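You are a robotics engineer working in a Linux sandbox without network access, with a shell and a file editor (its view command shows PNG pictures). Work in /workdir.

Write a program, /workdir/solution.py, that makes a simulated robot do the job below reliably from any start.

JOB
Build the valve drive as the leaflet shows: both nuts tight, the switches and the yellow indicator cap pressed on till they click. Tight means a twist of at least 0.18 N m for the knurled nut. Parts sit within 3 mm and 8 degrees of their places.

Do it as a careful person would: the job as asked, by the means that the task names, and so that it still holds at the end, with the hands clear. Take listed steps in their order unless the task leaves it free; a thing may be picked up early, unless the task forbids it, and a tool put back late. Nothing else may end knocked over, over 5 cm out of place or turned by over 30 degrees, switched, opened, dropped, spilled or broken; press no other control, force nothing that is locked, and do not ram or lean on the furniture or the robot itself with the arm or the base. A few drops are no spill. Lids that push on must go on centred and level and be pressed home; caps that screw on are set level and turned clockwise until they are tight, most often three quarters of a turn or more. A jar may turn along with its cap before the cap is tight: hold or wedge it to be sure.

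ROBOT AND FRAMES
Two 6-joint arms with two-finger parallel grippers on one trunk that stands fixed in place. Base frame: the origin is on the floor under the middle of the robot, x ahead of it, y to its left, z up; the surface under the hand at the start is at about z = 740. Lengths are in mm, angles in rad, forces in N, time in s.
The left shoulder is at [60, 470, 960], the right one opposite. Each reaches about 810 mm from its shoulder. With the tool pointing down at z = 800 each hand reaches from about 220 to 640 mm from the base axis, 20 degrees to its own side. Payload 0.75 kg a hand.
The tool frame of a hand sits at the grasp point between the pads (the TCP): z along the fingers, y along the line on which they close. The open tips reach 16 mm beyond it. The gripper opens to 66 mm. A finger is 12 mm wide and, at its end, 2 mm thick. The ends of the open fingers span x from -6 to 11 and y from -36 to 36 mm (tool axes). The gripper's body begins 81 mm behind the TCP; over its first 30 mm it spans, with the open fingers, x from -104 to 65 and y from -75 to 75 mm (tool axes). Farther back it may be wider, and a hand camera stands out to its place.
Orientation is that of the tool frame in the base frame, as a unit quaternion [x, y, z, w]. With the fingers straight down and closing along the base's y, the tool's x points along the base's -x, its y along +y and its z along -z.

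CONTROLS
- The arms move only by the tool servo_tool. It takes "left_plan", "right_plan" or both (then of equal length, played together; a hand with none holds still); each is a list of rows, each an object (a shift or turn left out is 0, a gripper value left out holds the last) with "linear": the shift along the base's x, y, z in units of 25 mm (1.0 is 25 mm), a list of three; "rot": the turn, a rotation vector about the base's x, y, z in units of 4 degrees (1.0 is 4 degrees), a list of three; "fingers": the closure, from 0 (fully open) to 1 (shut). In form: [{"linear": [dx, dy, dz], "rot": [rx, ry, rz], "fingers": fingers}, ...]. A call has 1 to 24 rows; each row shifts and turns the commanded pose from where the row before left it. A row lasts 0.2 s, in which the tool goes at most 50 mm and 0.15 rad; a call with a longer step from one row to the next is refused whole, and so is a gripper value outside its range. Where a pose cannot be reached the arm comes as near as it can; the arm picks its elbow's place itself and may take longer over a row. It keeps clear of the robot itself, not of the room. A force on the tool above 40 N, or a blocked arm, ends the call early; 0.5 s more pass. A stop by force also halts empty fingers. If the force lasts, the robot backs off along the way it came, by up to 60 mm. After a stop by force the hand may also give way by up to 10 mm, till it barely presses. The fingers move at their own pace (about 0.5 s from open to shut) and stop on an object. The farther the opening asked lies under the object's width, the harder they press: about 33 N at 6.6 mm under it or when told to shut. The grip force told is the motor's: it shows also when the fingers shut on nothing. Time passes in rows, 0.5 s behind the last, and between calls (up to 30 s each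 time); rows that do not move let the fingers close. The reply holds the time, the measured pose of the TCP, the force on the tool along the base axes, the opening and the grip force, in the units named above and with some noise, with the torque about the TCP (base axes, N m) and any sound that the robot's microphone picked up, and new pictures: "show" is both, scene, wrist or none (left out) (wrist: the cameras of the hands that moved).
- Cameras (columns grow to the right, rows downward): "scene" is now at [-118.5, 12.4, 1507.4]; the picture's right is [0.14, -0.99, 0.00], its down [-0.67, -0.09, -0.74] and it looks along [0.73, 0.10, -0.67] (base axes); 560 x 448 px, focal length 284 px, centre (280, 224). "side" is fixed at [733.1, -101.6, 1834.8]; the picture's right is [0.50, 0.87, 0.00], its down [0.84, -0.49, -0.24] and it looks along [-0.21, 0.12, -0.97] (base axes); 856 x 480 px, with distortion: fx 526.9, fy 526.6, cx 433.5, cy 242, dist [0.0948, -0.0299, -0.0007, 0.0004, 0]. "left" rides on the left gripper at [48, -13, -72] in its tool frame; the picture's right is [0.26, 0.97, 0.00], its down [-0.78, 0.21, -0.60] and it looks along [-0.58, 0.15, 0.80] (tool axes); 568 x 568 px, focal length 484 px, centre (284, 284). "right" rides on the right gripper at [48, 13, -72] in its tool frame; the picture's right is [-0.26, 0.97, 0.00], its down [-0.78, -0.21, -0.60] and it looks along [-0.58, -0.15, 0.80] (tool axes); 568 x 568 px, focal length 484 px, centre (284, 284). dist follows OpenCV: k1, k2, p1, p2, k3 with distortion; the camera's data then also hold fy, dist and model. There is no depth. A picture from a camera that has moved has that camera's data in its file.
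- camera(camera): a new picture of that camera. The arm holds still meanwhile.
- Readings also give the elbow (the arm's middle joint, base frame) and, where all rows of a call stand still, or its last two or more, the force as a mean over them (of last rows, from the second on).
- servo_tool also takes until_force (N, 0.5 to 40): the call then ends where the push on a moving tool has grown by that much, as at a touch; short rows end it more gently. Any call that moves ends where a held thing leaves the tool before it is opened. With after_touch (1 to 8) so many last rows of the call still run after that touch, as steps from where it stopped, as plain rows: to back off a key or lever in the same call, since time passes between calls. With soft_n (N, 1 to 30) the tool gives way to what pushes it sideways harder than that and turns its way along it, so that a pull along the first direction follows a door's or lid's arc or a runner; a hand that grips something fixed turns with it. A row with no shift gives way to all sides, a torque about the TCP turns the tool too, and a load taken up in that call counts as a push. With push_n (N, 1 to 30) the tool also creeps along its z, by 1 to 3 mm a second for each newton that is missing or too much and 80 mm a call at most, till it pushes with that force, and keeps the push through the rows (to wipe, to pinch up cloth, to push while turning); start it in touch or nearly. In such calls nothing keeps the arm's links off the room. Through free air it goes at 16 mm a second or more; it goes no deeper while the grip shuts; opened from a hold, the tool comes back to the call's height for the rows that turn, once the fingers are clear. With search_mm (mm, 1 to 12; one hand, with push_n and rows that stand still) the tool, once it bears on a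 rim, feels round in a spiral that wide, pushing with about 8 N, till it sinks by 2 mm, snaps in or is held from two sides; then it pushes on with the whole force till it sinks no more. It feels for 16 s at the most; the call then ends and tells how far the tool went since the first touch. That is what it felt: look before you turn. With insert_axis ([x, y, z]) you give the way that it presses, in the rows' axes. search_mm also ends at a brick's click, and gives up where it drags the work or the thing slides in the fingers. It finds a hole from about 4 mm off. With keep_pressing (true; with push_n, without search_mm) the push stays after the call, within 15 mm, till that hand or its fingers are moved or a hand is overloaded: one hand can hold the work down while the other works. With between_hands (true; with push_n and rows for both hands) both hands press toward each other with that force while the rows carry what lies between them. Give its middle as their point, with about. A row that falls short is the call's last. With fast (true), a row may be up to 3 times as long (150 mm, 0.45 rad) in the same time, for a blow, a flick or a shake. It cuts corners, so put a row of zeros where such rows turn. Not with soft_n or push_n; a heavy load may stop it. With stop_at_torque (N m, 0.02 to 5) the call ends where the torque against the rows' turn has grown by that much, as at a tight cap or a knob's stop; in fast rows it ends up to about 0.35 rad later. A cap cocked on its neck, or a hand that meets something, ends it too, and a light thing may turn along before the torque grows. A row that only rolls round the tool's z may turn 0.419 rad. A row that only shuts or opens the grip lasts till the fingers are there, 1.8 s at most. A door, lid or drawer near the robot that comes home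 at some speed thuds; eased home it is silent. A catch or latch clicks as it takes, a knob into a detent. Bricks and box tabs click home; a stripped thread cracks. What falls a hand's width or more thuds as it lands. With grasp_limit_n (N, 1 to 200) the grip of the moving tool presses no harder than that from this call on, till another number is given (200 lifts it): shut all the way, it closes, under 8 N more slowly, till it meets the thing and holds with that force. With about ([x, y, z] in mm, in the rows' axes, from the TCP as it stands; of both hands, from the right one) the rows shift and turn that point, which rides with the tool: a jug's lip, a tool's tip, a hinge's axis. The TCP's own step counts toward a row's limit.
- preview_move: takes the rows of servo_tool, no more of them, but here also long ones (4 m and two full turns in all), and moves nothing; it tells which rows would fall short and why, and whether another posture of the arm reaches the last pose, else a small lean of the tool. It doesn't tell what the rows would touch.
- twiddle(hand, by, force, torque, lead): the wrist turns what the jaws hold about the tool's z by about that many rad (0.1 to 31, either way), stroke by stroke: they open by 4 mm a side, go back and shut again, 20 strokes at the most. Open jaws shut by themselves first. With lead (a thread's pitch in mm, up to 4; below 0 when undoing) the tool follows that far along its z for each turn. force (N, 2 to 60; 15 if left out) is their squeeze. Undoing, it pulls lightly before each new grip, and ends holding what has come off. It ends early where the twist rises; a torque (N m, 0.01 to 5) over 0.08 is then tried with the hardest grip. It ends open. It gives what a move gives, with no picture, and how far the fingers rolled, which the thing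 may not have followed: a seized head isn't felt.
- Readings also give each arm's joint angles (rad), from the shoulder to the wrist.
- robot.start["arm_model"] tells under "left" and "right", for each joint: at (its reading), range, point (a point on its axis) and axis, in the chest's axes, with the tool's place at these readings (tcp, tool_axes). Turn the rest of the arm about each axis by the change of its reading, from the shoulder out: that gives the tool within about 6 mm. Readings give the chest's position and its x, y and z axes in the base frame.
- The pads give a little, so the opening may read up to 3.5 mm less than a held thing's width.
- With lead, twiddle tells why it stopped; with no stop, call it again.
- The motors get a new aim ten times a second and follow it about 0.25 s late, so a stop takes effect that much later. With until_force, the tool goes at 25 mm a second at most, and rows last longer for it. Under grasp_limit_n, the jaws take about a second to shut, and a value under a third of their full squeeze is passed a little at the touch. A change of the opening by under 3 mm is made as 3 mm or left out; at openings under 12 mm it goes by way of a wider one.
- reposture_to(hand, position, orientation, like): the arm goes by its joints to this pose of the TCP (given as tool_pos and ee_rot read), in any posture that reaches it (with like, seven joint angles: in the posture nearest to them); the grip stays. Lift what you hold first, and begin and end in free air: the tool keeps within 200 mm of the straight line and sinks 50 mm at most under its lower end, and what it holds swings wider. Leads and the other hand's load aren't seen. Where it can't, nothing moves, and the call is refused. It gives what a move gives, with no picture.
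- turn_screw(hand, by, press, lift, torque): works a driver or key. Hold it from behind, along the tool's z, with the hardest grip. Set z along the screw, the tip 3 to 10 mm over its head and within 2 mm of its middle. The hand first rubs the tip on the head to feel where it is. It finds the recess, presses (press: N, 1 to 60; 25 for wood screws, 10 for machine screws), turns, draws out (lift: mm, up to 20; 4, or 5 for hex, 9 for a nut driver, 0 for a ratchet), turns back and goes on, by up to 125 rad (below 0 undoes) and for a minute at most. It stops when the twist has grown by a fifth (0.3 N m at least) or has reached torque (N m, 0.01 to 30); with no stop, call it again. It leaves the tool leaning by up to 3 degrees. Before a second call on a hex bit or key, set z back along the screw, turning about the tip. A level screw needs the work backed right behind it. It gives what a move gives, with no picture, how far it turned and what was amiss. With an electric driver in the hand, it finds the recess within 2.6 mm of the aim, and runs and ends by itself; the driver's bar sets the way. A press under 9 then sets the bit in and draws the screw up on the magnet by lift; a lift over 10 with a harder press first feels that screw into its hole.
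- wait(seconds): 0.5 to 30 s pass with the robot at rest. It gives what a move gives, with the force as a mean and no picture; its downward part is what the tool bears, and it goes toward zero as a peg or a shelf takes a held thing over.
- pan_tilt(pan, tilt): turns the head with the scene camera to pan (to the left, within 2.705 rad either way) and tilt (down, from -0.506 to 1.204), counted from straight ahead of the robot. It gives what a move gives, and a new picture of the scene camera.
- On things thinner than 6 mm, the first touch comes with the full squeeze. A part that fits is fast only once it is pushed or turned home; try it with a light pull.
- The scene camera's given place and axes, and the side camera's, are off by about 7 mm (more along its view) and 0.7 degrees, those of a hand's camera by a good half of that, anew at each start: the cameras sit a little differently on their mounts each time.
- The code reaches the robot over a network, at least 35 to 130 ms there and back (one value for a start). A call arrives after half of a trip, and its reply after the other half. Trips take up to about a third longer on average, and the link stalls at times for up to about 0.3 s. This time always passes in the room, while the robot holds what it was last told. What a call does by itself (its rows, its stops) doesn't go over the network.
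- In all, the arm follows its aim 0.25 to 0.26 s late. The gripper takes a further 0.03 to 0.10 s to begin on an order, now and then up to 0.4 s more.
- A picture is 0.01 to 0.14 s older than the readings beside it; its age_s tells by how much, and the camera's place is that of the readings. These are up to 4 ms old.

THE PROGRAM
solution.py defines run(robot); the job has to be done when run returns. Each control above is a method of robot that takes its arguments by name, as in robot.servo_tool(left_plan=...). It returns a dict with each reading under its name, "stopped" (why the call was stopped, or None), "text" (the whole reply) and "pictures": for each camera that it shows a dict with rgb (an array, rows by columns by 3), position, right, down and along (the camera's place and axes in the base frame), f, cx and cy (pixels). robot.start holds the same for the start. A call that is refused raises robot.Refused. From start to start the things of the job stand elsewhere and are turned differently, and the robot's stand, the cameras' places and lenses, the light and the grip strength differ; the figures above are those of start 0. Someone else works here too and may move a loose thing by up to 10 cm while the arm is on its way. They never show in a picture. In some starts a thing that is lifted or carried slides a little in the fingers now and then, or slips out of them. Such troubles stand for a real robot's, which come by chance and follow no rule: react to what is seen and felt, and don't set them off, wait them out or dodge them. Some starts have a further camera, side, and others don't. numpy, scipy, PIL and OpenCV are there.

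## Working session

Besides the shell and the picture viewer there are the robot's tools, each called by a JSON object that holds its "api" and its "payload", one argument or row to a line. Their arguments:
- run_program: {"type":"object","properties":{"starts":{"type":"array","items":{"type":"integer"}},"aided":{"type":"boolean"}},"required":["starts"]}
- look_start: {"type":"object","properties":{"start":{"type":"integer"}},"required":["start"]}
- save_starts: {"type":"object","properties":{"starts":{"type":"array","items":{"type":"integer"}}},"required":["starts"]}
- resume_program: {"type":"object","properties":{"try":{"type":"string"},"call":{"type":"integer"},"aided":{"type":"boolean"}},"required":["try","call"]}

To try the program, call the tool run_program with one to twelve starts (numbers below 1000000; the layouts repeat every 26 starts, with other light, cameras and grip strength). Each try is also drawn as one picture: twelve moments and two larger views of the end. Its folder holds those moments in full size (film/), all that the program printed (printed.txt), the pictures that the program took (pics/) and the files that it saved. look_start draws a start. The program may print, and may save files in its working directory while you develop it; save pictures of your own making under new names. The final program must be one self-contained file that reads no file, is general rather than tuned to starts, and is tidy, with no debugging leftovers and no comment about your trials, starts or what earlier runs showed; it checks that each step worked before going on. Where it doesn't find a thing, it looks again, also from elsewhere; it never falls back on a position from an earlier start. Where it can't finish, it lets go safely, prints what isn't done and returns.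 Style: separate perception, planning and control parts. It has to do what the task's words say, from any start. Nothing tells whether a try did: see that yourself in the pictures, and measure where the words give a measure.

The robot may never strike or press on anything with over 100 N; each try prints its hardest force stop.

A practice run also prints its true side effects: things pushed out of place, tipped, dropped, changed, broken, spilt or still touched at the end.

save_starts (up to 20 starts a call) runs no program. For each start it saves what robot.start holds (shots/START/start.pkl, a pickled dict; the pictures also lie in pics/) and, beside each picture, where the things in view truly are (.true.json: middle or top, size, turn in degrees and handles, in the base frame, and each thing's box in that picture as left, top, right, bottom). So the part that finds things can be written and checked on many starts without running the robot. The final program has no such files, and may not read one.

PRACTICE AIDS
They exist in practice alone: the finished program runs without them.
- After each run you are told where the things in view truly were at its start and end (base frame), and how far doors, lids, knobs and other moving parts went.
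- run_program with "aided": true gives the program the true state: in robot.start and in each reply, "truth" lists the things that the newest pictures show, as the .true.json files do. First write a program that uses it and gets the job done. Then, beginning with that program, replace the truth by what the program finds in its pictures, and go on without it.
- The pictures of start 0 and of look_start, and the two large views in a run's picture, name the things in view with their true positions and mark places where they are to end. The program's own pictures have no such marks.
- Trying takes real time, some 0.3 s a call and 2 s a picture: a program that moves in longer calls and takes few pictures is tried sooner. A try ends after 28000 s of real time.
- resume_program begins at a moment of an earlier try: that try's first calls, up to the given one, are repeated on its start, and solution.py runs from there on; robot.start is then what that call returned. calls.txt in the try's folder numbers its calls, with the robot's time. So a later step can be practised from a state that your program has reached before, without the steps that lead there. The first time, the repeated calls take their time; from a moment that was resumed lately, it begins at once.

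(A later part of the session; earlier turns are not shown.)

```bash
cd /workdir && cat src/s50_arm.py src/s22_job.py
```

```text
from s45_planning import *  # LINK

# =====================================================================================
# Control: one arm, moved in spite of its friction and sag
# =====================================================================================

ROW_TURN = 0.14          # the most that a plain row turns the tool


def log(*a):  # LINK
    pass  # LINK


class Setback(Exception):
    """A move did not go as planned, and its step has to be taken up anew."""


class Arm:
    """Turns true poses into servo rows, and learns how far each joint lags its command."""

    def __init__(self, robot, hand, planner):
        self.robot, self.hand, self.planner = robot, hand, planner
        self.room, self.calibration = planner.room, planner.room.calibration
        self.other = None
        self.bias = np.zeros((2, 6))               # what lag_of misses, for falling and for rising angles
        self.held, self.width = None, 0.0
        self.gripped = self.in_hand = None         # its pose in the tool frame, as gripped and as last seen
        self.stopped, self.clicked = None, False
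        self.mountings = []                        # how far from its nominal place the robot reports the camera
        self.read(robot.start)
        self.anchor()

    def read(self, reply):
        hand = self.hand
        self.reading = pose(reply[hand + "_tool_pos"], Rotation.from_quat(reply[hand + "_ee_rot"]).as_matrix())
        self.joints = inverse(hand, self.reading)
        self.opening = float(reply[hand + "_gripper_width"])
        self.force = np.array(reply[hand + "_force"], float)
        self.torque = np.array(reply[hand + "_wrist_torque"], float)

    def anchor(self):
        """The robot has set the commanded pose itself, to about where the arm is."""
        self.command, self.synced = forward(self.hand, self.joints + self.lead(self.joints, 0)), False

    def take(self, reply):
        self.stopped = reply["stopped"] or ("out of reach" if "out of reach" in reply["text"] else None)
        self.clicked |= any(sound in str(reply.get("heard")) for sound in ("snap", "click"))
        for arm in (self, self.other):
            arm.read(reply)
            if self.stopped:
                arm.anchor()
        part = self.held
        if part:
            part.pose = self.tool @ self.in_hand
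            if self.opening < self.width - 5:
                self.held = None
                self.room.lose(part)
                raise Setback("the %s slipped out of the fingers" % part.kind.name)

    @property
    def tool(self):
        return self.calibration.tool(self.hand, self.joints)

    def joints_for(self, T):
        return inverse(self.hand, T) - self.calibration.offsets(self.hand)

    def sync(self):
        """Make the command known again after the robot has changed it. Only in free air."""
        if self.synced:
            return
        goal = forward(self.hand, self.joints + self.lead(self.joints, 0))
        try:
            reply = self.robot.reposture_to(hand=self.hand, position=goal[:3, 3].tolist(),
                                            orientation=Rotation.from_matrix(goal[:3, :3]).as_quat().tolist(),
                                            like=np.insert(self.joints, 2, 0.0).tolist())
        except self.robot.Refused:
            log("sync refused")  # LINK
            return
        self.command, self.synced = goal, True
        self.other.anchor()
        self.take(reply)

    def play(self, commands, opening=None, **options):
        """Send one row for each commanded pose; False if the robot stopped early."""
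        for first in range(0, len(commands), 24):
            rows = []
            for command in commands[first:first + 24]:
                step = gap(command, self.command)
                rows.append({"linear": (step[:3] / 25).tolist(), "rot": (step[3:] / (4 * DEG)).tolist()})
                self.command = command
            if opening is not None and first == 0:
                rows[0]["fingers"] = float(np.clip(1 - opening / FULL_OPENING, 0, 1))
            try:
                self.take(self.robot.servo_tool(**{self.hand + "_plan": rows}, **options))
            except self.robot.Refused as refusal:
                self.anchor()
                raise Setback("the robot refused a move: %s" % refusal) from None
            if self.stopped:
                return False
        return True

    def grip(self, opening):
        return self.play([self.command], opening)

    def spaced(self, joint_path, stride, swing=ROW_TURN):
        """Commanded poses along a path of commanded joint angles, at most a stride and a swing apart."""
        fine = [self.command]
        joint_path = [inverse(self.hand, self.command)] + list(joint_path)
        for a, b in zip(joint_path, joint_path[1:]):
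            count = int(np.abs(b - a).max() / 0.02) + 1
            fine += [forward(self.hand, a + (b - a) * (i + 1) / count) for i in range(count)]
        steps = np.array([gap(b, a) for a, b in zip(fine, fine[1:])])
        way = np.r_[0, np.cumsum(np.maximum(np.linalg.norm(steps[:, :3], axis=1) / stride,
                                            np.linalg.norm(steps[:, 3:], axis=1) / swing) + 1e-9)]
        commands = []
        for mark in np.linspace(0, way[-1], int(way[-1]) + 2)[1:]:
            i = min(np.searchsorted(way, mark) - 1, len(steps) - 1)
            commands.append(nudged(fine[i], steps[i] * (mark - way[i]) / (way[i + 1] - way[i])))
        return commands

    def lead(self, joints, sense):
        """Command minus angle of joints that are moving in this sense (-1 to 1)."""
        sag, friction = lag_of(joints)
        return sag + self.bias.mean(0) + sense * (friction + (self.bias[1] - self.bias[0]) / 2)

    def leaning(self):
        """In which sense the command is now drawing each joint, as a share of its friction."""
        sag, friction = lag_of(self.joints)
        return (inverse(self.hand, self.command) - self.joints - sag - self.bias.mean(0)) / friction

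    def led(self, joint_path):
        """The commands that take the joints along the path, each led by its lag; and how each moved last."""
        resting = np.clip(self.leaning(), -0.8, 0.8)
        reached, commands, sense = self.joints.copy(), [], np.zeros(6)
        for joints in joint_path:
            sense = np.where(np.abs(joints - reached) > 1e-3, np.sign(joints - reached), sense)
            moving = (np.abs(joints - reached) > 1e-3) | ((joints - reached) * sense > 0)
            reached = np.where(moving, joints, reached)
            commands.append(reached + self.lead(reached, np.where(sense != 0, sense, resting)))
        return commands, sense

    def follow(self, joint_path, stride=45.0, opening=None, free=True, swing=ROW_TURN, rest=0, **options):
        """Move through joint angles. In free air, the error at the end teaches the lag."""
        before = self.joints
        commands, sense = self.led(joint_path)
        commands = self.spaced(commands, stride, swing)
        last = gap(commands[-1], ([self.command] + commands)[-2])
        rest = max(rest, int(np.searchsorted([5, 14, 25], max(norm(last[:3]), 200 * norm(last[3:])))))
        if swing > ROW_TURN:
            options["fast"] = True
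        if not self.play(commands + commands[-1:] * rest, opening, **options):
            return False
        if free:
            short = sense * (joint_path[-1] - self.joints) > 0
            slid = short | (sense * (self.joints - before) > 2e-3) | ((sense != 0) & (len(joint_path) > 1))
            surprise = slid * (inverse(self.hand, self.command) - self.joints - self.lead(self.joints, sense))
            shares = 0.65 + 0.35 * np.outer([-1, 1], sense)
            self.bias = 0.98 * self.bias + 0.3 * shares * np.clip(surprise, -0.008, 0.008)
            stray = forward(self.hand, self.joints, True)[1][:, :5] @ surprise[:5]
            if norm(stray[:3]) > 11 or norm(stray[3:]) > 0.04:
                log("surprise", surprise * 1e3, stray[:3])  # LINK
                self.synced = False
            if norm(stray[:3]) > 45 or norm(stray[3:]) > 0.25:
                self.anchor()
                return False
        return True

    def give(self, joints, force, point):
        """How far the soft joints yield when a point of the tool exerts a force (room's axes)."""
        T, J = forward(self.hand, joints + self.calibration.offsets(self.hand), True)
        return J.T @ np.r_[force, np.cross(T[:3, :3] @ point, force)] / STIFFNESS

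    def push(self, force, point, at=None, stride=8.0):
        """Press a point of the tool against what it touches, at this tool pose."""
        joints = self.joints if at is None else self.joints_for(at)
        give = self.give(joints, force, point)
        goal = joints + give + self.lead(joints, np.clip(give / lag_of(joints)[1] * 3, -1, 1))
        commands = self.spaced([goal], stride)
        return self.play(commands + commands[-1:])

    def rub(self, tools, forces):
        """Go through tool poses, about one a row, while the fingertips press with these forces."""
        path = [self.joints_for(T) for T in tools]
        commands = [self.command]
        for joints, led, force in zip(path, self.led(path)[0], forces):
            start = commands[-1]
            step = gap(forward(self.hand, led + self.give(joints, force, TIP)), start)
            count = int(max(norm(step[:3]) / 45, norm(step[3:]) / ROW_TURN)) + 1
            commands += [nudged(start, step * (i + 1) / count) for i in range(count)]
        return self.play(commands[1:])

    def straight(self, goal):
        """Joint angles along the straight way to a pose."""
        start = self.tool
        step = gap(goal, start)
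        count = int(max(norm(step[:3]) / 8, norm(step[3:]) / 0.08)) + 1
        return [self.joints_for(nudged(start, step * (i + 1) / count)) for i in range(count)]

    def move(self, goal, stride=25.0, opening=None, free=True):
        return self.follow(self.straight(goal), stride, opening, free)

    def skin(self, opening):
        """Points on the gripper and on what it holds (tool frame)."""
        points = list(gripper_points(self.hand, round(opening)))
        if self.held:
            points.append(apply(self.in_hand, np.vstack([self.held.corners, self.held.body.points[::3]])))
        return np.vstack(points)

    def travel(self, goal, opening=None):
        """Go to a pose over everything that is in the way."""
        for _ in range(2):
            self.sync()
            skin = self.skin(max(self.opening, opening or 0))
            path = self.planner.route(self.hand, self.joints, self.joints_for(goal), skin, self.held)
            if path is None:
                raise Setback("no free way for the %s hand" % self.hand)
            if not self.follow(path, opening=opening):
                self.planner.shunned.append((self.hand, goal))
                raise Setback("the %s hand was stopped on its way" % self.hand)
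            if self.synced:
                break

    def settle(self, goal, point=TIP, side=0.7, height=1.5, turn=1.0 * DEG, tries=2):
        """Bring a point of the tool onto its place under goal, by the joints that stick least."""
        scale = 1 / np.array([side, side, height, turn, turn, turn])
        for attempt in range(tries + 1):
            T, J = forward(self.hand, self.joints + self.calibration.offsets(self.hand), True)
            J[:3] -= skew(T[:3, :3] @ point) @ J[3:]
            error = np.r_[apply(goal, point) - apply(T, point), gap(goal, T)[3:]] * scale
            if max(norm(error[:2]), abs(error[2]), norm(error[3:])) < 1:
                return True
            if attempt == tries:
                return False
            lead = self.leaning()
            options = []
            for used in ([0, 3, 4, 5], [0, 2, 3, 4, 5], [0, 1, 3, 4, 5], [0, 1, 2, 3, 4, 5]):
                A = J[:, used] * scale[:, None]
                change = np.zeros(6)
                change[used] = np.linalg.solve(A.T @ A + np.eye(len(used)) / 0.05 ** 2, A.T @ error)
                reversals = (change * lead < 0) @ [0, 0.9, 0.35, 0, 0, 0]
                options.append((norm(error - (J @ change) * scale) + reversals + 0.1 * len(used), change))
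            if not self.follow([self.joints + cheapest(options)]):
                return False

    def picture(self):
        """A new picture of this hand's camera, placed by the calibration."""
        picture = Picture(self.robot.camera(camera=self.hand)["pictures"][self.hand])
        self.mountings.append(gap(inv(self.reading) @ picture.reading, nominal_mount(self.hand)))
        reported = nudged(nominal_mount(self.hand), np.median(self.mountings[-25:], 0))
        self.joints = inverse(self.hand, picture.reading @ inv(reported))
        picture.hand, picture.joints = self.hand, self.joints
        self.calibration.drift(self.hand, self.joints)
        mount = self.calibration.mount(self.hand)
        picture.camera = self.tool @ mount
        picture.blockers.append((finger_solids(self.opening), inv(mount), 0.6))
        return picture


def both_arms(robot, planner):
    left, right = (Arm(robot, hand, planner) for hand in HANDS)
    left.other, right.other = right, left
    return {"left": left, "right": right}
from s20_models import *  # LINK

# =====================================================================================
# The job: the kinds of part, how each can be held, and the leaflet's steps
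# =====================================================================================


def annulus(z, radius, bore):
    a = np.arange(36) * 2.4
    r = np.linspace(bore + 0.25 * (radius - bore), radius - 0.2 * (radius - bore), 36)
    return np.c_[r * np.cos(a), r * np.sin(a), np.full(36, z)]


def drum(top, radius, bore, bottom=0.0):
    """Points on the top, on the bottom and on the side of a round body."""
    side = annulus(0, radius + 0.2, radius + 0.2) + np.linspace(0.8 * bottom + 0.2 * top, 0.2 * bottom + 0.8 * top, 36)[:, None] * Z
    return [annulus(top, radius, bore), annulus(bottom, radius, bore), side]


def lattice(xs, ys, zs):
    return np.array(list(itertools.product(xs, ys, zs)), float)


def lying(down, centre, height):
    """The pose on a level plane of a part whose direction down points at the plane from this height."""
    R = rot_x(np.pi) if down[2] > 0.999 else rot(shortest_turn(np.asarray(down, float), -Z))
    return pose(height * Z - R @ centre, R)


def balance(body):
    """A part's centre of mass, and the poses in which it lies firmly, from the most upright one on."""
    if body.hulls:
        corners, planes = body.hulls[0]
        centre = corners.mean(0)
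        faces = [(n, ((body.corners() - centre) @ n).max()) for n in planes[:, :3]]
    else:
        _, _, radii, bottoms, tops = body.cylinders[body.cylinders[:, 1] == 0].T
        centre = np.average((bottoms + tops) / 2, weights=radii ** 2 * (tops - bottoms)) * Z
        profile = np.vstack([np.c_[side * radii, zs - centre[2]] for side in (-1, 1) for zs in (bottoms, tops)])
        hull, faces = ConvexHull(profile), []
        for (out, up, offset), ends in zip(hull.equations, profile[hull.simplices]):
            along = ends @ [-up, out]
            if out > -1e-6 and min(-along.min(), along.max()) > -0.19 * offset:
                faces.append((np.array([out, 0, up]), -offset))
    return centre, [lying(down, centre, height) for down, height in sorted(faces, key=lambda face: face[0][2])]


class Kind:
    """A kind of part. Its frame is under its middle, with z up as it is fitted."""

    def __init__(self, name, body, side, copies, holds, face, colour, yaw_period=0.0, marks=None, reversible=False):
        self.name, self.body = name, body
        self.side = side                 # the tray that it lies on or near
        self.copies = copies             # turns about z that leave it the same; 0 for a round part
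        self.holds = holds               # (azimuths, width, places for the fingertips from best to worst)
        self.face = face                 # (height, radius, bore) of its most telling round face
        self.colour = colour
        self.marks = marks or [(colour, drum(*face))]         # (colour, faces that show it); the first is searched for
        self.yaw_period = yaw_period     # of the teeth, or of the whole outline
        self.reversible = reversible     # the same either way up
        corners = body.corners()
        self.height = float(corners[:, 2].max())
        self.radius = float(np.linalg.norm(corners[:, :2], axis=1).max())
        self.centre, self.lies = balance(body)


def all_round(width, *heights):
    return [([0], width, [(0, 0, z) for z in heights])]


def gear_kind(name, teeth, colour):
    return Kind(name, gear_body(teeth), "left", 0, all_round(11, 7.5), (5.8, teeth / 2 - 1, 3), colour,
                2 * np.pi / teeth)


def cam_kind(colour):
    azimuths = [a + turn for a in (-8, 0, 8, 57, 65, 75, 90, 105, 115, 123) for turn in (0, 180)]
    holds = [([a], 27.2 if abs(wrap(a, 180)) < 30 else 23, [(0, -2.1 * (abs(wrap(a, 180)) < 30), z) for z in (2.2, 4.8)])
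             for a in azimuths]
    return Kind(colour + " cam", cam_body(), "right", 1, holds, (9, 11.5, 6.3), colour, 2 * np.pi, reversible=True)


MOTOR = Kind("motor", motor_body(), "left", 0, all_round(28, 8.5, 12) + all_round(11, 21), (29, 6, 1.5), "gold", np.pi / 6,
             [("gold", drum(29, 6, 1.5, 19)), ("steel", drum(19, 12.5, 7)[:2])])
GEARS = gear_kind("white gear", 30, "white"), gear_kind("yellow gear", 36, "yellow"), gear_kind("red gear", 42, "red")
WHEEL = Kind("output wheel", wheel_body(), "left", 0, all_round(10, 35, 46, 58), (29.8, 23, 6), "black", np.pi / 24,
             [("black", drum(29.8, 23, 6, 24))])
SLEEVE = Kind("sleeve", sleeve_body(), "left", 0, all_round(18, 30, 42), (52, 9, 5), "beige", reversible=True)
TOP_PLATE = Kind("top plate", plate_body(), "right", 1,
                 [([0, 180], 52, [(x, 0, z) for z in (-2.5, 1.2) for x in (0, -12, 12, -26, 26)])], None, "teal",
                 marks=[("teal", [lattice(range(-83, -26, 4), (-19.5, -14.7), [PLATE])])])
NUT = Kind("nut", nut_body(), "right", 0, all_round(26, 3.5, 7), (14, 12.3, 4.6), "brass", reversible=True)
SWITCH = Kind("switch", switch_body(), "right", 2, [([0], 12, [(0, 0, 8)]), ([90], 28, [(0, 0, z) for z in (8, 3, -2)])],
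              (18.8, 3.5, 0), "dark",
              marks=[("faint orange", [lattice((-2, 0, 2), (-1, 1), [18.8])]
                      + [lattice((-2.5, -1, 1, 2.5), [y], [17.9]) for y in (-2.45, 2.45)]),
                     ("dark", [np.vstack([lattice((-10, -7, 7, 10), (-5.7, 5.7), (4, 7, 12)),
                                          lattice((-11, -8, 8, 11), (-3, 3), (0, 16.7))])])])
CAMS = cam_kind("green"), cam_kind("orange")
CAP = Kind("indicator cap", cap_body(), "right", 2, [(range(0, 180, 15), 26, [(0, 0, 3.5), (0, 0, 6.5)])],
           (15, 11.5, 0), "yellow", np.pi)


class Step:
    """One part of the leaflet: its seat on the casting, and the heights at which it meets a guide."""

    def __init__(self, kind, x, y, z, *entries, proud=0.0):
        self.kind, self.seat, self.entries = kind, pose([x, y, z]), entries
        self.rest = shifted(self.seat, proud * Z)      # where it lies till it is screwed or pressed home

    def holds(self, T):
        """Whether a part at this pose (casting's frame) is in its place, fastened or not."""
        yaw = wrap(heading(T[:3, 0]), 2 * np.pi / self.kind.copies) if self.kind.copies else 0.0
        return (norm(T[:2, 3] - self.seat[:2, 3]) < 4 and self.seat[2, 3] - 4 < T[2, 3] < self.rest[2, 3] + 2.5
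                and angle_between(T[:3, 2], Z) < 5 * DEG and abs(yaw) < 5.5 * DEG)


PLATE_Z = DECK + 52
PLATE_TOP = PLATE_Z + PLATE
SHAFT_TOP = 110.5
THREAD_PITCH, NUT_WIDTH = 1.25, 24.5
STEPS = ([Step(MOTOR, MOTOR_X, 0, DECK, RING_TOP)]
         + [Step(gear, x, 0, z, PIN_TOP + 1) for gear, x, z in zip(GEARS, PIN_X, SHOULDERS)]
         + [Step(WHEEL, BUSH_X, 0, SHAFT_TOP - 69, BUSH_TOP)]
         + [Step(SLEEVE, x, 0, DECK, POST_TOP) for x in POST_X]
         + [Step(TOP_PLATE, 0, 0, PLATE_Z, SHAFT_TOP, POST_TOP)]
         + [Step(NUT, x, 0, PLATE_TOP, POST_TOP, proud=7.2) for x in POST_X]
         + [Step(SWITCH, SWITCH_X, y, PLATE_TOP, PLATE_Z + 13, proud=1.7) for y in (-SWITCH_Y, SWITCH_Y)]
         + [Step(cam, BUSH_X, 0, PLATE_TOP + 9 * i, SHAFT_TOP) for i, cam in enumerate(CAMS)]
         + [Step(CAP, BUSH_X, 0, SHAFT_TOP - 8.2, SHAFT_TOP, proud=2.0)])
KINDS = list(dict.fromkeys(step.kind for step in STEPS))

# Parts that click home: the height of the face to press on, the fingers' opening, and the fingers' azimuths.
PRESSED = {SWITCH: (16.7, 14.0, [a + turn for a in (90, 78, 102, 66, 114) for turn in (0, 180)]),
           CAP: (15.0, 6.0, range(0, 360, 15))}
```

```bash
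cd /workdir && cat src/s55_eyes.py; cat dev/full.py
```

```text
from s50_arm import *  # LINK

# =====================================================================================
# Control: looking round
# =====================================================================================

SCAN_PATTERN = ((0, 0), (0, -120), (0, 120), (-95, 100), (-95, -100), (95, 0), (95, 130), (95, -130), (0, 240), (-170, 0))
PARKED = {hand: pose([300, -480 * SIDE[hand], 1010], tool_axes(0)) for hand in HANDS}


class Eyes:
    """Takes the hands' cameras to where they are needed and keeps the room up to date."""

    def __init__(self, robot, arms, planner):
        self.robot, self.arms, self.planner = robot, arms, planner
        self.room, self.calibration = planner.room, planner.room.calibration
        self.rng = np.random.default_rng(0)
        self.greys = {hand: [] for hand in HANDS}

    def use(self, hand):
        """This hand's arm, with the other one out of its way."""
        for other in self.arms.values():
            if other.hand != hand:
                self.park(other)
        return self.arms[hand]

    def park(self, arm):
        if norm(arm.tool[:3, 3] - PARKED[arm.hand][:3, 3]) > 60:
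            arm.travel(PARKED[arm.hand])

    def snap(self, arm):
        picture = arm.picture()
        greys = self.greys[arm.hand]
        if len(greys) < 5:
            greys.append(bench_grey(picture))
        picture.grey = np.median(greys, 0)
        return picture

    def around(self, picture, subject=None):
        """The picture with everything but the subject (by default the casting) known to be in front."""
        back = inv(picture.camera)
        others = [thing for thing in self.room.things()
                  if thing is not subject and (subject or thing.body is not self.room.assembly)]
        return picture.screened(picture.blockers + [(thing.body, back @ thing.pose, -0.4) for thing in others
                                                    if norm(thing.pose[:3, 3] - picture.camera[:3, 3]) < 450])

    def view(self, hand, target, distance, **wishes):
        """A picture of a point, with the fingers open unless they hold a part; None if the hand cannot get one."""
        T = self.planner.viewpoint(hand, np.asarray(target, float), distance, **wishes)
        if T is None:
            return None
        arm = self.use(hand)
        arm.travel(T, None if arm.held else FULL_OPENING)
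        return self.snap(arm)

    def learn_fingers(self, picture):
        arm = self.arms[picture.hand]
        expected = inv(self.calibration.mount(arm.hand))
        spread = carried(spread_of(3.5, 0.35 * DEG), expected[:3, 3])
        fit = locate(picture.screened([]), fingers_body(arm.opening), expected, spread, self.rng)
        if fit.agreement > 0.55:
            self.calibration.saw_fingers(arm.hand, fit)
        return fit.agreement > 0.55

    def learn_casting(self, picture, pushes=(0, 8)):
        """Fit the casting in a picture and correct the calibration by it. It may have been pushed this far."""
        view, before = self.around(picture), self.calibration.casting()
        for pushed in pushes:
            trial = copy.deepcopy(self.calibration)
            trial.loosen(pushed)
            expected, covariance = trial.expect(picture.hand, picture.joints)
            fit = locate(view, self.room.assembly, expected, 1.5 * covariance, self.rng)
            needs = ((0.72, 70),) if pushed else ((0.55, 30), (0.72, 12))
            good = any(fit.agreement > agreement and fit.support > support for agreement, support in needs)
            log("casting", pushed, good, fit.agreement, fit.support, (picture.camera[:3, :3] @ gap(fit.pose, expected).reshape(2, 3).T).T.ravel() * [1, 1, 1, 57, 57, 57])  # LINK
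            if good:
                self.calibration.loosen(pushed)
                self.calibration.saw_casting(picture.hand, picture.joints, fit)
                picture.camera = self.calibration.camera(picture.hand, picture.joints)
                self.room.carry_along(before)
            if good or fit.support < 25 * fit.agreement:
                break
        return good

    def relocate_casting(self, hand=None):
        """Look at the whole casting from above, since it may have been pushed; the picture that shows it, if any."""
        centre = self.calibration.casting()[:3, 3] + 50 * Z
        hand = hand or min(HANDS, key=lambda hand: norm(self.arms[hand].tool[:3, 3] - centre))
        for distance, turn in ((250, 0), (300, 25), (300, -25)):
            picture = self.view(hand, centre, distance, lean=5 * DEG, turn=turn * DEG, lowest=BENCH_Z + 160)
            if picture and self.learn_casting(picture, (4, 18)):
                return picture
        return None

    def overview(self, attempt):
        pan, tilt = ((0.0, 0.75), (0.15, 0.68), (-0.15, 0.82))[attempt]
        return Picture(self.robot.pan_tilt(pan=pan, tilt=tilt)["pictures"]["scene"])

    def find_casting(self, guess):
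        for aside in (0, 110, -110):
            centre = guess + aside * Y
            for hand in sorted(HANDS, key=lambda hand: SIDE[hand] * centre[1]):
                picture = self.view(hand, centre, 330, lean=0.0, lowest=BENCH_Z + 150)
                fit = casting_in(picture, self.room.assembly, centre, self.rng) if picture else Fit(None)
                if fit.agreement > 0.65 and fit.support > 130:
                    self.calibration.set_casting(picture.camera @ fit.pose)
                    self.calibration.saw_casting(hand, picture.joints, fit)
                    self.room.casting_found = True
                    return hand
        raise Setback("the casting was not found")

    def calibrate(self, hand):
        """Look at the casting from several sides, which shows the zero errors of the joints."""
        centre, seen = self.calibration.casting()[:3, 3] + 40 * Z, 0
        for lean, turn, distance in ((0, 0, 300), (40, 25, 220), (15, -30, 220), (25, 0, 260), (10, 35, 260)):
            if seen < 3:
                picture = self.view(hand, centre, distance, lean=lean * DEG, turn=SIDE[hand] * turn * DEG,
                                    lowest=BENCH_Z + 125)
                seen += bool(picture and self.learn_casting(picture))

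    def learn_tray(self, picture, tray):
        """Fit a tray in a picture; where it does not match at its place, it may have been pushed."""
        view, expected = self.around(picture, tray), inv(picture.camera) @ tray.pose
        for shift in (5, 14) if tray.quality else (14,):
            spread = picture.spread([shift, shift, 1.2], np.array([0.5, 0.5, shift / 3]) * DEG)
            fit = locate(view, tray.body, expected, spread, self.rng, 2)
            if (fit.agreement > 0.6 and fit.support > 25) or (shift == 5 and fit.agreement > 0.68 and fit.support > 12):
                T = picture.camera @ fit.pose
                tray.pose, tray.quality = pose([*T[:2, 3], BENCH_Z], rot_z(heading(T[:3, 0]))), fit.agreement
            if fit.agreement > 0.55 or fit.support < 25 * fit.agreement:
                break

    def survey(self):
        """Find the furniture of the job and calibrate both hands."""
        room = self.room
        for arm in self.arms.values():
            self.park(arm)
        for attempt in range(3):
            overview = self.overview(attempt)
            trays = trays_in_overview(overview)
            if trays:
                break
        else:
            raise Setback("the trays were not found")
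        room.trays = {side: Thing(tray_body(side), T) for side, T in trays.items()}
        for arm in self.arms.values():
            if not self.learn_fingers(arm.picture()):
                picture = self.view(arm.hand, trays[arm.hand][:3, 3], 330, lowest=BENCH_Z + 150)
                if not (picture and self.learn_fingers(picture)):
                    raise Setback("the %s camera does not show its fingers" % arm.hand)
        first = self.find_casting((trays["left"][:3, 3] + trays["right"][:3, 3]) / 2 - 20 * X)
        casting = self.calibration.casting()
        align_overview(overview, casting)
        nearest = min(T[0, 3] for T in trays.values()) - 120
        leaflet, edge = leaflet_in_overview(overview, casting), bench_edge_in_overview(overview, nearest)
        room.leaflet = Thing(leaflet_body(), pose(casting[:3, 3] + 175 * X) if leaflet is None else leaflet)
        room.edge = pose([nearest - 35, 0, BENCH_Z]) if edge is None else edge
        for hand in sorted(HANDS, key=lambda hand: hand != first):
            self.calibrate(hand)
            self.scan(hand, [kind for kind in KINDS if kind.side == hand], room.trays[hand].pose[:3, 3], 3, 6)

    def wanting(self, kinds):
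        return [kind for kind in kinds
                if self.room.missing(kind) > 0 or any(part.quality < SURE for part in self.room.of_kind(kind))]

    def scan(self, side, kinds, centre, fewest, most, turn=0.0, thorough=False):
        """Look at the bench round a point till the parts of these kinds are found."""
        tray, taken = self.room.trays[side], 0
        for dx, dy in SCAN_PATTERN:
            if taken >= most or (taken >= fewest and not self.wanting(kinds)):
                break
            target = np.r_[centre[:2], BENCH_Z] + [dx, -SIDE[side] * dy, 0]
            hand = min(HANDS, key=lambda hand: norm(target - SHOULDER[hand]) - 80 * (hand == side))
            picture = self.view(hand, target, 310, turn=turn)
            if picture:
                taken += 1
                self.learn_tray(picture, tray)
                spot_parts(picture, self.room, kinds if taken <= fewest else self.wanting(kinds), self.rng, thorough)

    def find(self, kind):
        """Look for a part: where it was last, then round its tray, the casting and the other tray."""
        room, last_seen = self.room, self.room.lost.pop(kind, None)
        casting, askance = self.calibration.casting()[:3, 3], 35 * DEG * SIDE[kind.side]
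        places = [(kind.side, room.trays[kind.side].pose[:3, 3], 10, 0.0), (kind.side, casting, 5, 0.0),
                  *((side, tray.pose[:3, 3], 5, 0.0) for side, tray in room.trays.items() if side != kind.side),
                  (kind.side, casting, 10, askance), (kind.side, room.trays[kind.side].pose[:3, 3], 10, askance)]
        if last_seen is not None:
            side = min(HANDS, key=lambda side: norm(room.trays[side].pose[:3, 3] - last_seen))
            places[:0] = [(side, last_seen, 5, 0.0), (side, last_seen, 2, askance)]
        wanted = len(room.of_kind(kind)) + (room.missing(kind) > 0)
        for side, centre, most, turn in places:
            if len(room.of_kind(kind)) < wanted:
                self.scan(side, [kind], centre, 1, most, turn, True)
        return len(room.of_kind(kind)) >= wanted

    def examine(self, part):
        """Look at a loose part from above; False if it is not there."""
        for hand in sorted(HANDS, key=lambda hand: norm(part.middle - SHOULDER[hand])):
            picture = self.view(hand, part.middle, 190 + part.kind.radius)
            if picture:
                return self.inspect(picture, part)
        return True

    def inspect(self, picture, part):
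        """Fit a loose part and its neighbours in a close picture; False if it is not there."""
        room, middle = self.room, part.middle
        for tray in room.trays.values():
            if norm(tray.pose[:3, 3] - middle) < 220:
                self.learn_tray(picture, tray)
        for other in sorted(room.parts, key=lambda other: other is not part):
            if other is part or norm(other.middle - middle) < 80 + other.kind.radius:
                view = self.around(picture, other)
                whole = view.shows(apply(inv(picture.camera) @ other.pose, other.corners + 2 * Z)).mean()
                fit = refit(view, room, other, self.rng) if other is part or whole > 0.6 else None
                confirmed = fit and norm(gap(picture.camera @ fit.pose, other.pose)[:3]) < 3
                if fit and fit.agreement > FOUND - 0.11 * confirmed:
                    other.pose = picture.camera @ fit.pose
                    other.quality = fit.agreement if other is part else max(fit.agreement, other.quality)
                elif other is part or (fit and whole > 0.9 and fit.agreement < 0.35):
                    room.lose(other)
        spot_parts(picture, room, [kind for kind in KINDS if room.missing(kind) > 0 and kind is not part.kind], self.rng)
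        if part not in room.parts or part.quality < SURE:
            part.quality += 0.05         # another reading of the picture has to be clearly better
            spot_parts(picture, room, [part.kind], self.rng, True)
        return part in room.parts

    def check_hold(self, arm, picture):
        """Measure how the held part sits between the fingers; False if it is not seen there."""
        kind, mount = arm.held.kind, self.calibration.mount(arm.hand)
        view, best = picture.screened(picture.blockers[:1]), Fit(None)
        for start, shift, swing in ((arm.gripped, 1.2, 1.5), (arm.in_hand, 4.0, 5.0), (arm.in_hand, 7.0, 20.0)):
            spread = spread_of([shift, 0.3 * shift, shift], np.array([0.7 * shift, swing, 0.8 * shift]) * DEG)
            spread = carried(spread, start[:3, 3] - TIP)
            spread[3:, 3:] += np.outer(start[:3, 2], start[:3, 2]) * (0 if kind.copies else kind.yaw_period / 2.5) ** 2
            fit = fit_part(view, kind, inv(mount) @ start, rotated(spread, mount[:3, :3].T), self.rng, 3)
            best = fit if fit.agreement > best.agreement + 0.07 else best
            if best.agreement > 0.85 - 0.03 * shift:
                break
        log("in hand", best.agreement, None if best.pose is None else gap(mount @ best.pose, arm.gripped) * [1, 1, 1, 57, 57, 57], arm.opening)  # LINK
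        if best.agreement > 0.36:
            arm.in_hand = mount @ best.pose
            arm.held.pose = arm.tool @ arm.in_hand
            if norm(gap(arm.in_hand, arm.gripped) * [1, 1, 1, 40, 40, 40]) > 3:
                arm.gripped = arm.in_hand
        return best.agreement > 0.36

    def seen_on_casting(self, picture, part, expected):
        """Fit the casting, and a part that was left on it at the expected pose (casting's frame)."""
        kind, best = part.kind, Fit(None)
        part.pose = self.calibration.casting() @ expected
        self.learn_casting(picture)
        part.pose = self.calibration.casting() @ expected
        view = self.around(picture, part)
        for shift, height, tilt, yaw in ((0.5, 0.7, 0.6, 4), (0.6, 7, 1, 10), (3, 8, 6, 10)):
            yaw = yaw * DEG if kind.copies else max(kind.yaw_period / 2.5, 0.01)
            spread = picture.spread([shift, shift, height], [tilt * DEG, tilt * DEG, yaw])
            fit = fit_part(view, kind, inv(picture.camera) @ part.pose, spread, self.rng, 3)
            best = fit if fit.agreement > best.agreement + 0.06 else best
            if best.agreement > 0.8:
                break
        log("seen", best.agreement, None if best.pose is None else gap(self.room.on_casting(picture.camera @ best.pose), expected) * [1, 1, 1, 57, 57, 57])  # LINK
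        if best.agreement > 0.5:
            part.pose = picture.camera @ best.pose
        return best.agreement > 0.5

    def check_on_casting(self, part, step):
        """Whether a part that was left on the casting is seen in its place; it is lost if it does not show at all."""
        expected = pose([*step.seat[:2, 3], self.room.on_casting(part.pose)[2, 3]])
        for arm in self.arms.values():
            if (norm(apply(arm.tool, TIP) - part.middle) < 90 and self.seen_on_casting(self.snap(arm), part, expected)
                    and step.holds(self.room.on_casting(part.pose))):
                return True
        whole = self.relocate_casting()
        middle = apply(self.calibration.casting() @ expected, part.kind.centre)
        hands = sorted(HANDS, key=lambda hand: norm(middle - SHOULDER[hand]))
        closer = (self.view(hand, middle, distance, lean=10 * DEG, turn=turn * DEG, lowest=BENCH_Z + 110)
                  for distance, hand, turn in itertools.product((190, 270), hands, (25, -25)))
        for picture in itertools.chain(itertools.islice(filter(None, closer), 4), filter(None, [whole])):
            if self.seen_on_casting(picture, part, expected):
                return step.holds(self.room.on_casting(part.pose))
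        self.room.lose(part)
        return False
"dev run of the whole builder with logs"
from rig import *
import resource
def attach(robot,B):
    robot.watch(B.arms); robot.B=B; robot.marks={}
    def log(*a):
        line='%d %.0fs '%(robot.n,robot.t)+' '.join('%.2f'%x if isinstance(x,float) else str(x) for x in a)
        robot.notes.append(line)
        with open('notes.txt','a') as f: f.write(line+'\n')
        if a[0] in('==','SETBACK'): robot.marks[robot.n]=state(B)
    for m in list(sys.modules.values()):
        if getattr(m,'__name__','')[:1]=='s' and m.__name__[1:3].isdigit(): m.log=log
    return log
def state(B):
    room=B.room
    return copy.deepcopy(dict(cal=room.calibration.__dict__,trays={k:t.pose for k,t in room.trays.items()},leaflet=room.leaflet.pose if room.leaflet else None,edge=room.edge,
        parts=[(q.kind.name,q.pose,q.quality,q.fast) for q in room.parts],fitted=[STEPS.index(s) for s in room.fitted],greys=B.eyes.greys,
        lost={k.name:v for k,v in room.lost.items()},picked_at=B.handler.picked_at,
        arms={h:dict({k:v for k,v in a.__dict__.items() if k in('command','synced','bias','width','gripped','in_hand')},held=room.parts.index(a.held) if a.held in room.parts else None) for h,a in B.arms.items()}))
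def put(B,S):
    room=B.room; room.calibration.__dict__.update(S['cal']); by={k.name:k for k in KINDS}; room.casting_found=True
    room.trays={k:Thing(tray_body(k),T,quality=.8) for k,T in S['trays'].items()}; room.leaflet=Thing(leaflet_body(),S['leaflet']); room.edge=S.get('edge',pose([min(T[0,3] for T in S['trays'].values())-215,0,740]))
    for n,T,q,fast in S['parts']: room.parts.append(Thing(by[n].body,T,by[n],q)); room.parts[-1].fast=fast
    for i in S['fitted']:
        p=Thing(STEPS[i].kind.body,pose(),STEPS[i].kind); room.parts.append(p); room.fit(STEPS[i],p)
    for h,a in B.arms.items():
        s=dict(S['arms'][h]); held=s.pop('held'); a.__dict__.update(s); a.held=None if held is None else room.parts[held]
    B.eyes.greys=S['greys']; room.lost={by[k]:v for k,v in S['lost'].items()}; B.handler.picked_at=S['picked_at']
def go(robot,resume=None,last=len(STEPS),limit=1500):
    robot=Spy(robot); B=Builder(robot); log=attach(robot,B); why=''; t0=time.time()
    adv=B.advance
    def advance(step):
        if robot.t>limit: raise RuntimeError('time')
        last=[n.split('SETBACK')[1] for n in robot.notes[max(i for i,n in enumerate(robot.notes) if ' == ' in n):] if 'SETBACK' in n]
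        if len(last)>4 or sum('not found' in n for n in last): raise RuntimeError('setbacks')
        return adv(step)
    B.advance=advance
    try:
        if resume:
            D=pickle.load(open('/workdir/runs/%s/log.pkl'%resume[0],'rb')); put(B,D['marks'][resume[1]]); robot.n=resume[1]
        else:
            B.eyes.survey(); log('survey',' '.join('%s:%.2f'%(p.kind.name[:8],p.quality) for p in B.room.parts))
        for step in STEPS[:last]:
            if step not in B.room.fitted: B.carry_out(step)
    except Setback as s: why=str(s)
    except Exception: why=traceback.format_exc(); log(why); why=why[-300:] if 'RuntimeError' not in why else why[-25:]
    robot.marks[robot.n]=state(B)
    try: B.withdraw()
    except Exception: why+=traceback.format_exc()[-200:]
    robot.save(marks=robot.marks,**{'final':state(B)})
    print('fitted',len(B.room.fitted),'setbacks',sum('SETBACK' in n for n in robot.notes),'%.0fs'%robot.t,'cpu %.0f'%time.process_time(),'MB',resource.getrusage(resource.RUSAGE_SELF).ru_maxrss//1024,why)
```

```bash
cd /workdir; grep -n "SETBACK\|==" runs/027_start85/notes.txt
```

```text
8:41 65s == motor
29:80 117s == white gear
55:127 179s == yellow gear
77:151 212s SETBACK the yellow gear cannot be put on as it is held
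83:168 242s SETBACK the yellow gear is not where it was
101:199 288s == red gear
121:223 321s SETBACK the red gear cannot be put on as it is held
141:257 365s == output wheel
157:280 395s == sleeve
185:322 450s == sleeve
201:346 483s == top plate
206:356 503s SETBACK no free way for the right hand
210:361 517s SETBACK the top plate did not come down to the bench
211:363 521s SETBACK no free way for the right hand
212:365 528s SETBACK the top plate slipped out of the fingers
214:490 714s SETBACK the top plate was not found
```

```bash
cd /workdir && diff /tmp/src_026/s45_planning.py src/s45_planning.py | head -120; ls /tmp/src_0*
```

```text
8a9
> OVERHEAD = 22.0                          # between a part that is brought over the casting and its guide
10c11
< ROLL_STROKES = (22, 16, 11)              # of the pads that roll a nut down
---
> ROLL_STROKES = (22, 19, 16, 11)          # of the pads that roll a nut down
79a81,90
> def guises(part):
>     """The poses that a part may be gripped as having, since the closing fingers tilt it a little."""
>     poses = [part.pose]
>     if 2 * DEG < angle_between(part.pose[:3, 2], Z) < 16 * DEG:
>         poses.append(laid_flat(part.kind, part.pose))
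>     if part.kind is TOP_PLATE and part.pose[2, 3] > BENCH_Z + TRAY_FLOOR + 6.5:
>         poses += [part.pose @ pose(R=rot_x(tilt * DEG)) for tilt in (6, -6)]
>     return poses
> 
> 
84a96,99
>         self.slant = pose()              # of the pose that the part is taken to have, from the one it has
> 
>     def tool(self, part):
>         return part.pose @ self.slant @ self.grasp
98a114,120
>     def handling(self, hand, tools, lift, limit):
>         """Strain at these poses and behind them; the hand also has to be able to go straight up from them."""
>         raised = tools.copy()
>         raised[..., 2, 3] += lift
>         cost = self.strain(hand, tools, limit) + 0.3 * self.strain(hand, backed_off(tools), limit)
>         return np.where(np.linalg.norm(wrist_of(hand, raised), axis=-1) < REACH + 15 * limit - 13, cost, np.inf)
> 
118c140
<         cost[above] = (self.strain(hand, tools[above], limit) + 0.3 * self.strain(hand, backed_off(tools[above]), limit)
---
>         cost[above] = (self.handling(hand, tools[above], self.room.lift(part, T, OVERHEAD), limit)
187,191c209,212
<         move, actual = self._first_move(part, seat), part.pose
<         if move is None and 2 * DEG < angle_between(actual[:3, 2], Z) < 16 * DEG:
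<             # A part that is propped up on one side can be gripped as if it lay flat.
<             part.pose = laid_flat(part.kind, actual)
<             move, tilt = self._first_move(part, seat), inv(part.pose) @ actual
---
>         actual = part.pose
>         for taken_as in guises(part):
>             part.pose = taken_as
>             move = self._first_move(part, seat)
193,194c214,217
<             move = move and Transfer(move.hand, move.width, inv(tilt) @ move.grasp, move.goal @ tilt, move.seated)
<         return move
---
>             if move:
>                 move.slant = inv(actual) @ taken_as
>                 return move
>         return None
198c221,222
<         if best is None or best[0] > 2 * REGRASP:
---
>         within_reach = any(np.isfinite(self.efforts(hand, part, part.pose, 1.13)).any() for hand in HANDS)
>         if within_reach and (best is None or best[0] > 2 * REGRASP):
238a263,272
>     def slide_cost(self, part, shift):
>         """How far off and how cramped a part lies after a slide; infinite if something is in its way."""
>         far = max(min(norm((part.middle + shift - SHOULDER[hand])[:2]) for hand in HANDS) - 500, 0) / 8
>         if part.kind is TOP_PLATE:
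>             return far
>         skin = apply(part.pose, np.vstack([part.corners, part.body.points[::3]]))
>         gaps = self.room.clearance(skin + np.linspace(0, 1, 9)[:, None, None] * shift, part).min(1)
>         on_bench = apply(inv(self.room.edge), part.middle + shift)[0] > part.kind.radius + 15
>         return far + max(15 - gaps[-1], 0) / 2 if on_bench and gaps.min() > min(gaps[0], 2) - 0.7 else np.inf
> 
240c274
<         """The hand, its pose behind a part and its opening, and the pull that slides the part nearer; or None."""
---
>         """The hand, its pose behind a part, its opening and the shift that slides the part nearer or free; or None."""
242,259c276,297
<         opening = round(min(part.kind.radius, 50))
<         for hand, lean, aside, length in itertools.product(HANDS, range(8, 53, 6), (0, -1, 1), (40, 28, 16)):
<             azimuth = bearing(hand, part.middle)
<             if part.kind is TOP_PLATE:
<                 azimuth += wrap(heading(part.pose[:3, 1]) - azimuth, np.pi)
<             R, ahead = tool_axes(azimuth, lean * DEG), rot_z(azimuth) @ X
<             place = part.middle + (((corners - part.middle) @ ahead).max() + HOOK_GAP + 2) * ahead + aside * opening / 2 * R[:, 1]
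<             under = self.room.ground(place + lattice(range(-length - 8, 9, 2), (-opening / 2, opening / 2), [0]) @ rot_z(-azimuth))
<             T = pose([*place[:2], under.max() + 1.5 + 5 * np.sin(lean * DEG)] - R @ TIP, R)
<             heights = np.arange(4, 24)
<             behind = np.r_[(place - 14 * ahead)[:2], under.max()] + heights[:, None] * Z
<             catch = heights[part.kind.body.distance(apply(inv(part.pose), behind)) < 0]
<             tools = np.array([shifted(T, -share * length * ahead) for share in (0, 0.5, 1)])
<             cost = self.strain(hand, tools).max() + 0.3 * self.strain(hand, shifted(T, 30 * Z))
<             if np.isfinite(cost) and len(catch):
<                 cost += 0.3 * self.crowding(hand, tools, opening, 0, part).max() + (lean / 30) ** 2
<                 cost += 1.5 * max(7 - catch.max(), 0)
<                 options.append((cost + 0.3 * abs(aside) + (40 - length) / 8, (hand, T, opening, -length * ahead)))
---
>         opening = round(min(0.6 * part.kind.radius, 50))
>         for turn, length in itertools.product(range(90, 450, 180 if part.kind is TOP_PLATE else 30), (40, 28, 16)):
>             back = rot_z(heading(part.pose[:3, 0]) + turn * DEG) @ X
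>             outcome = self.slide_cost(part, (HOOK_GAP - length) * back)
>             behind = part.middle + (((corners - part.middle) @ back).max() + HOOK_GAP + 2) * back
>             for aside in (0, -1, 1) if np.isfinite(outcome) else ():
>                 place = behind + aside * opening / 2 * np.cross(Z, back)
>                 track = lattice(range(-length - 8, 9, 2), (-opening / 2, opening / 2), [0]) @ rot_z(-heading(back))
>                 place[2], heights = self.room.ground(place + track).max(), np.arange(4, 24)
>                 inside = apply(inv(part.pose), place - 14 * back + heights[:, None] * Z)
>                 catch = heights[part.body.distance(inside) < 0]
>                 for hand, lean in itertools.product(HANDS, range(8, 53, 6)) if len(catch) else ():
>                     azimuth = bearing(hand, place)
>                     R = tool_axes(azimuth + wrap(heading(back) - azimuth, np.pi), lean * DEG)
>                     T = pose(place + (1.5 + 5 * np.sin(lean * DEG)) * Z - R @ TIP, R)
>                     tools = np.array([shifted(T, -share * length * back) for share in (0, 0.5, 1)])
>                     cost = self.handling(hand, tools, 30, 1.0).max()
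>                     fingers = apply(inv(part.pose) @ T, gripper_points(hand, opening)[0])
>                     if np.isfinite(cost) and part.body.distance(fingers).min() > 1:
>                         cost += 0.3 * self.crowding(hand, tools, opening, 0, part).max() + (lean / 30) ** 2
>                         cost += outcome + 1.5 * max(7 - catch.max(), 0) + 0.3 * abs(aside)
>                         options.append((cost, (hand, T, opening, -length * back)))
271c309
<         cost = self.strain(hand, tools, LENIENT) + 0.3 * self.strain(hand, backed_off(tools), LENIENT)
---
>         cost = self.handling(hand, tools, self.room.lift(part, goals[0], OVERHEAD), LENIENT)
286c324
/tmp/src_025:
__pycache__
s10_geometry.py
s20_models.py
s22_job.py
s25_kinematics.py
s30_tracking.py
s35_calibration.py
s38_room.py
s40_finding.py
s42_spotting.py
s45_planning.py
s50_arm.py
s55_eyes.py
s60_handling.py
s65_fastening.py
s70_building.py

/tmp/src_026:
__pycache__
s10_geometry.py
s20_models.py
s22_job.py
s25_kinematics.py
s30_tracking.py
s35_calibration.py
s38_room.py
s40_finding.py
s42_spotting.py
s45_planning.py
s50_arm.py
s55_eyes.py
s60_handling.py
s65_fastening.py
s70_building.py

/tmp/src_027:
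__pycache__
s10_geometry.py
s20_models.py
s22_job.py
s25_kinematics.py
s30_tracking.py
s35_calibration.py
s38_room.py
s40_finding.py
s42_spotting.py
s45_planning.py
s50_arm.py
s55_eyes.py
s60_handling.py
s65_fastening.py
s70_building.py
```

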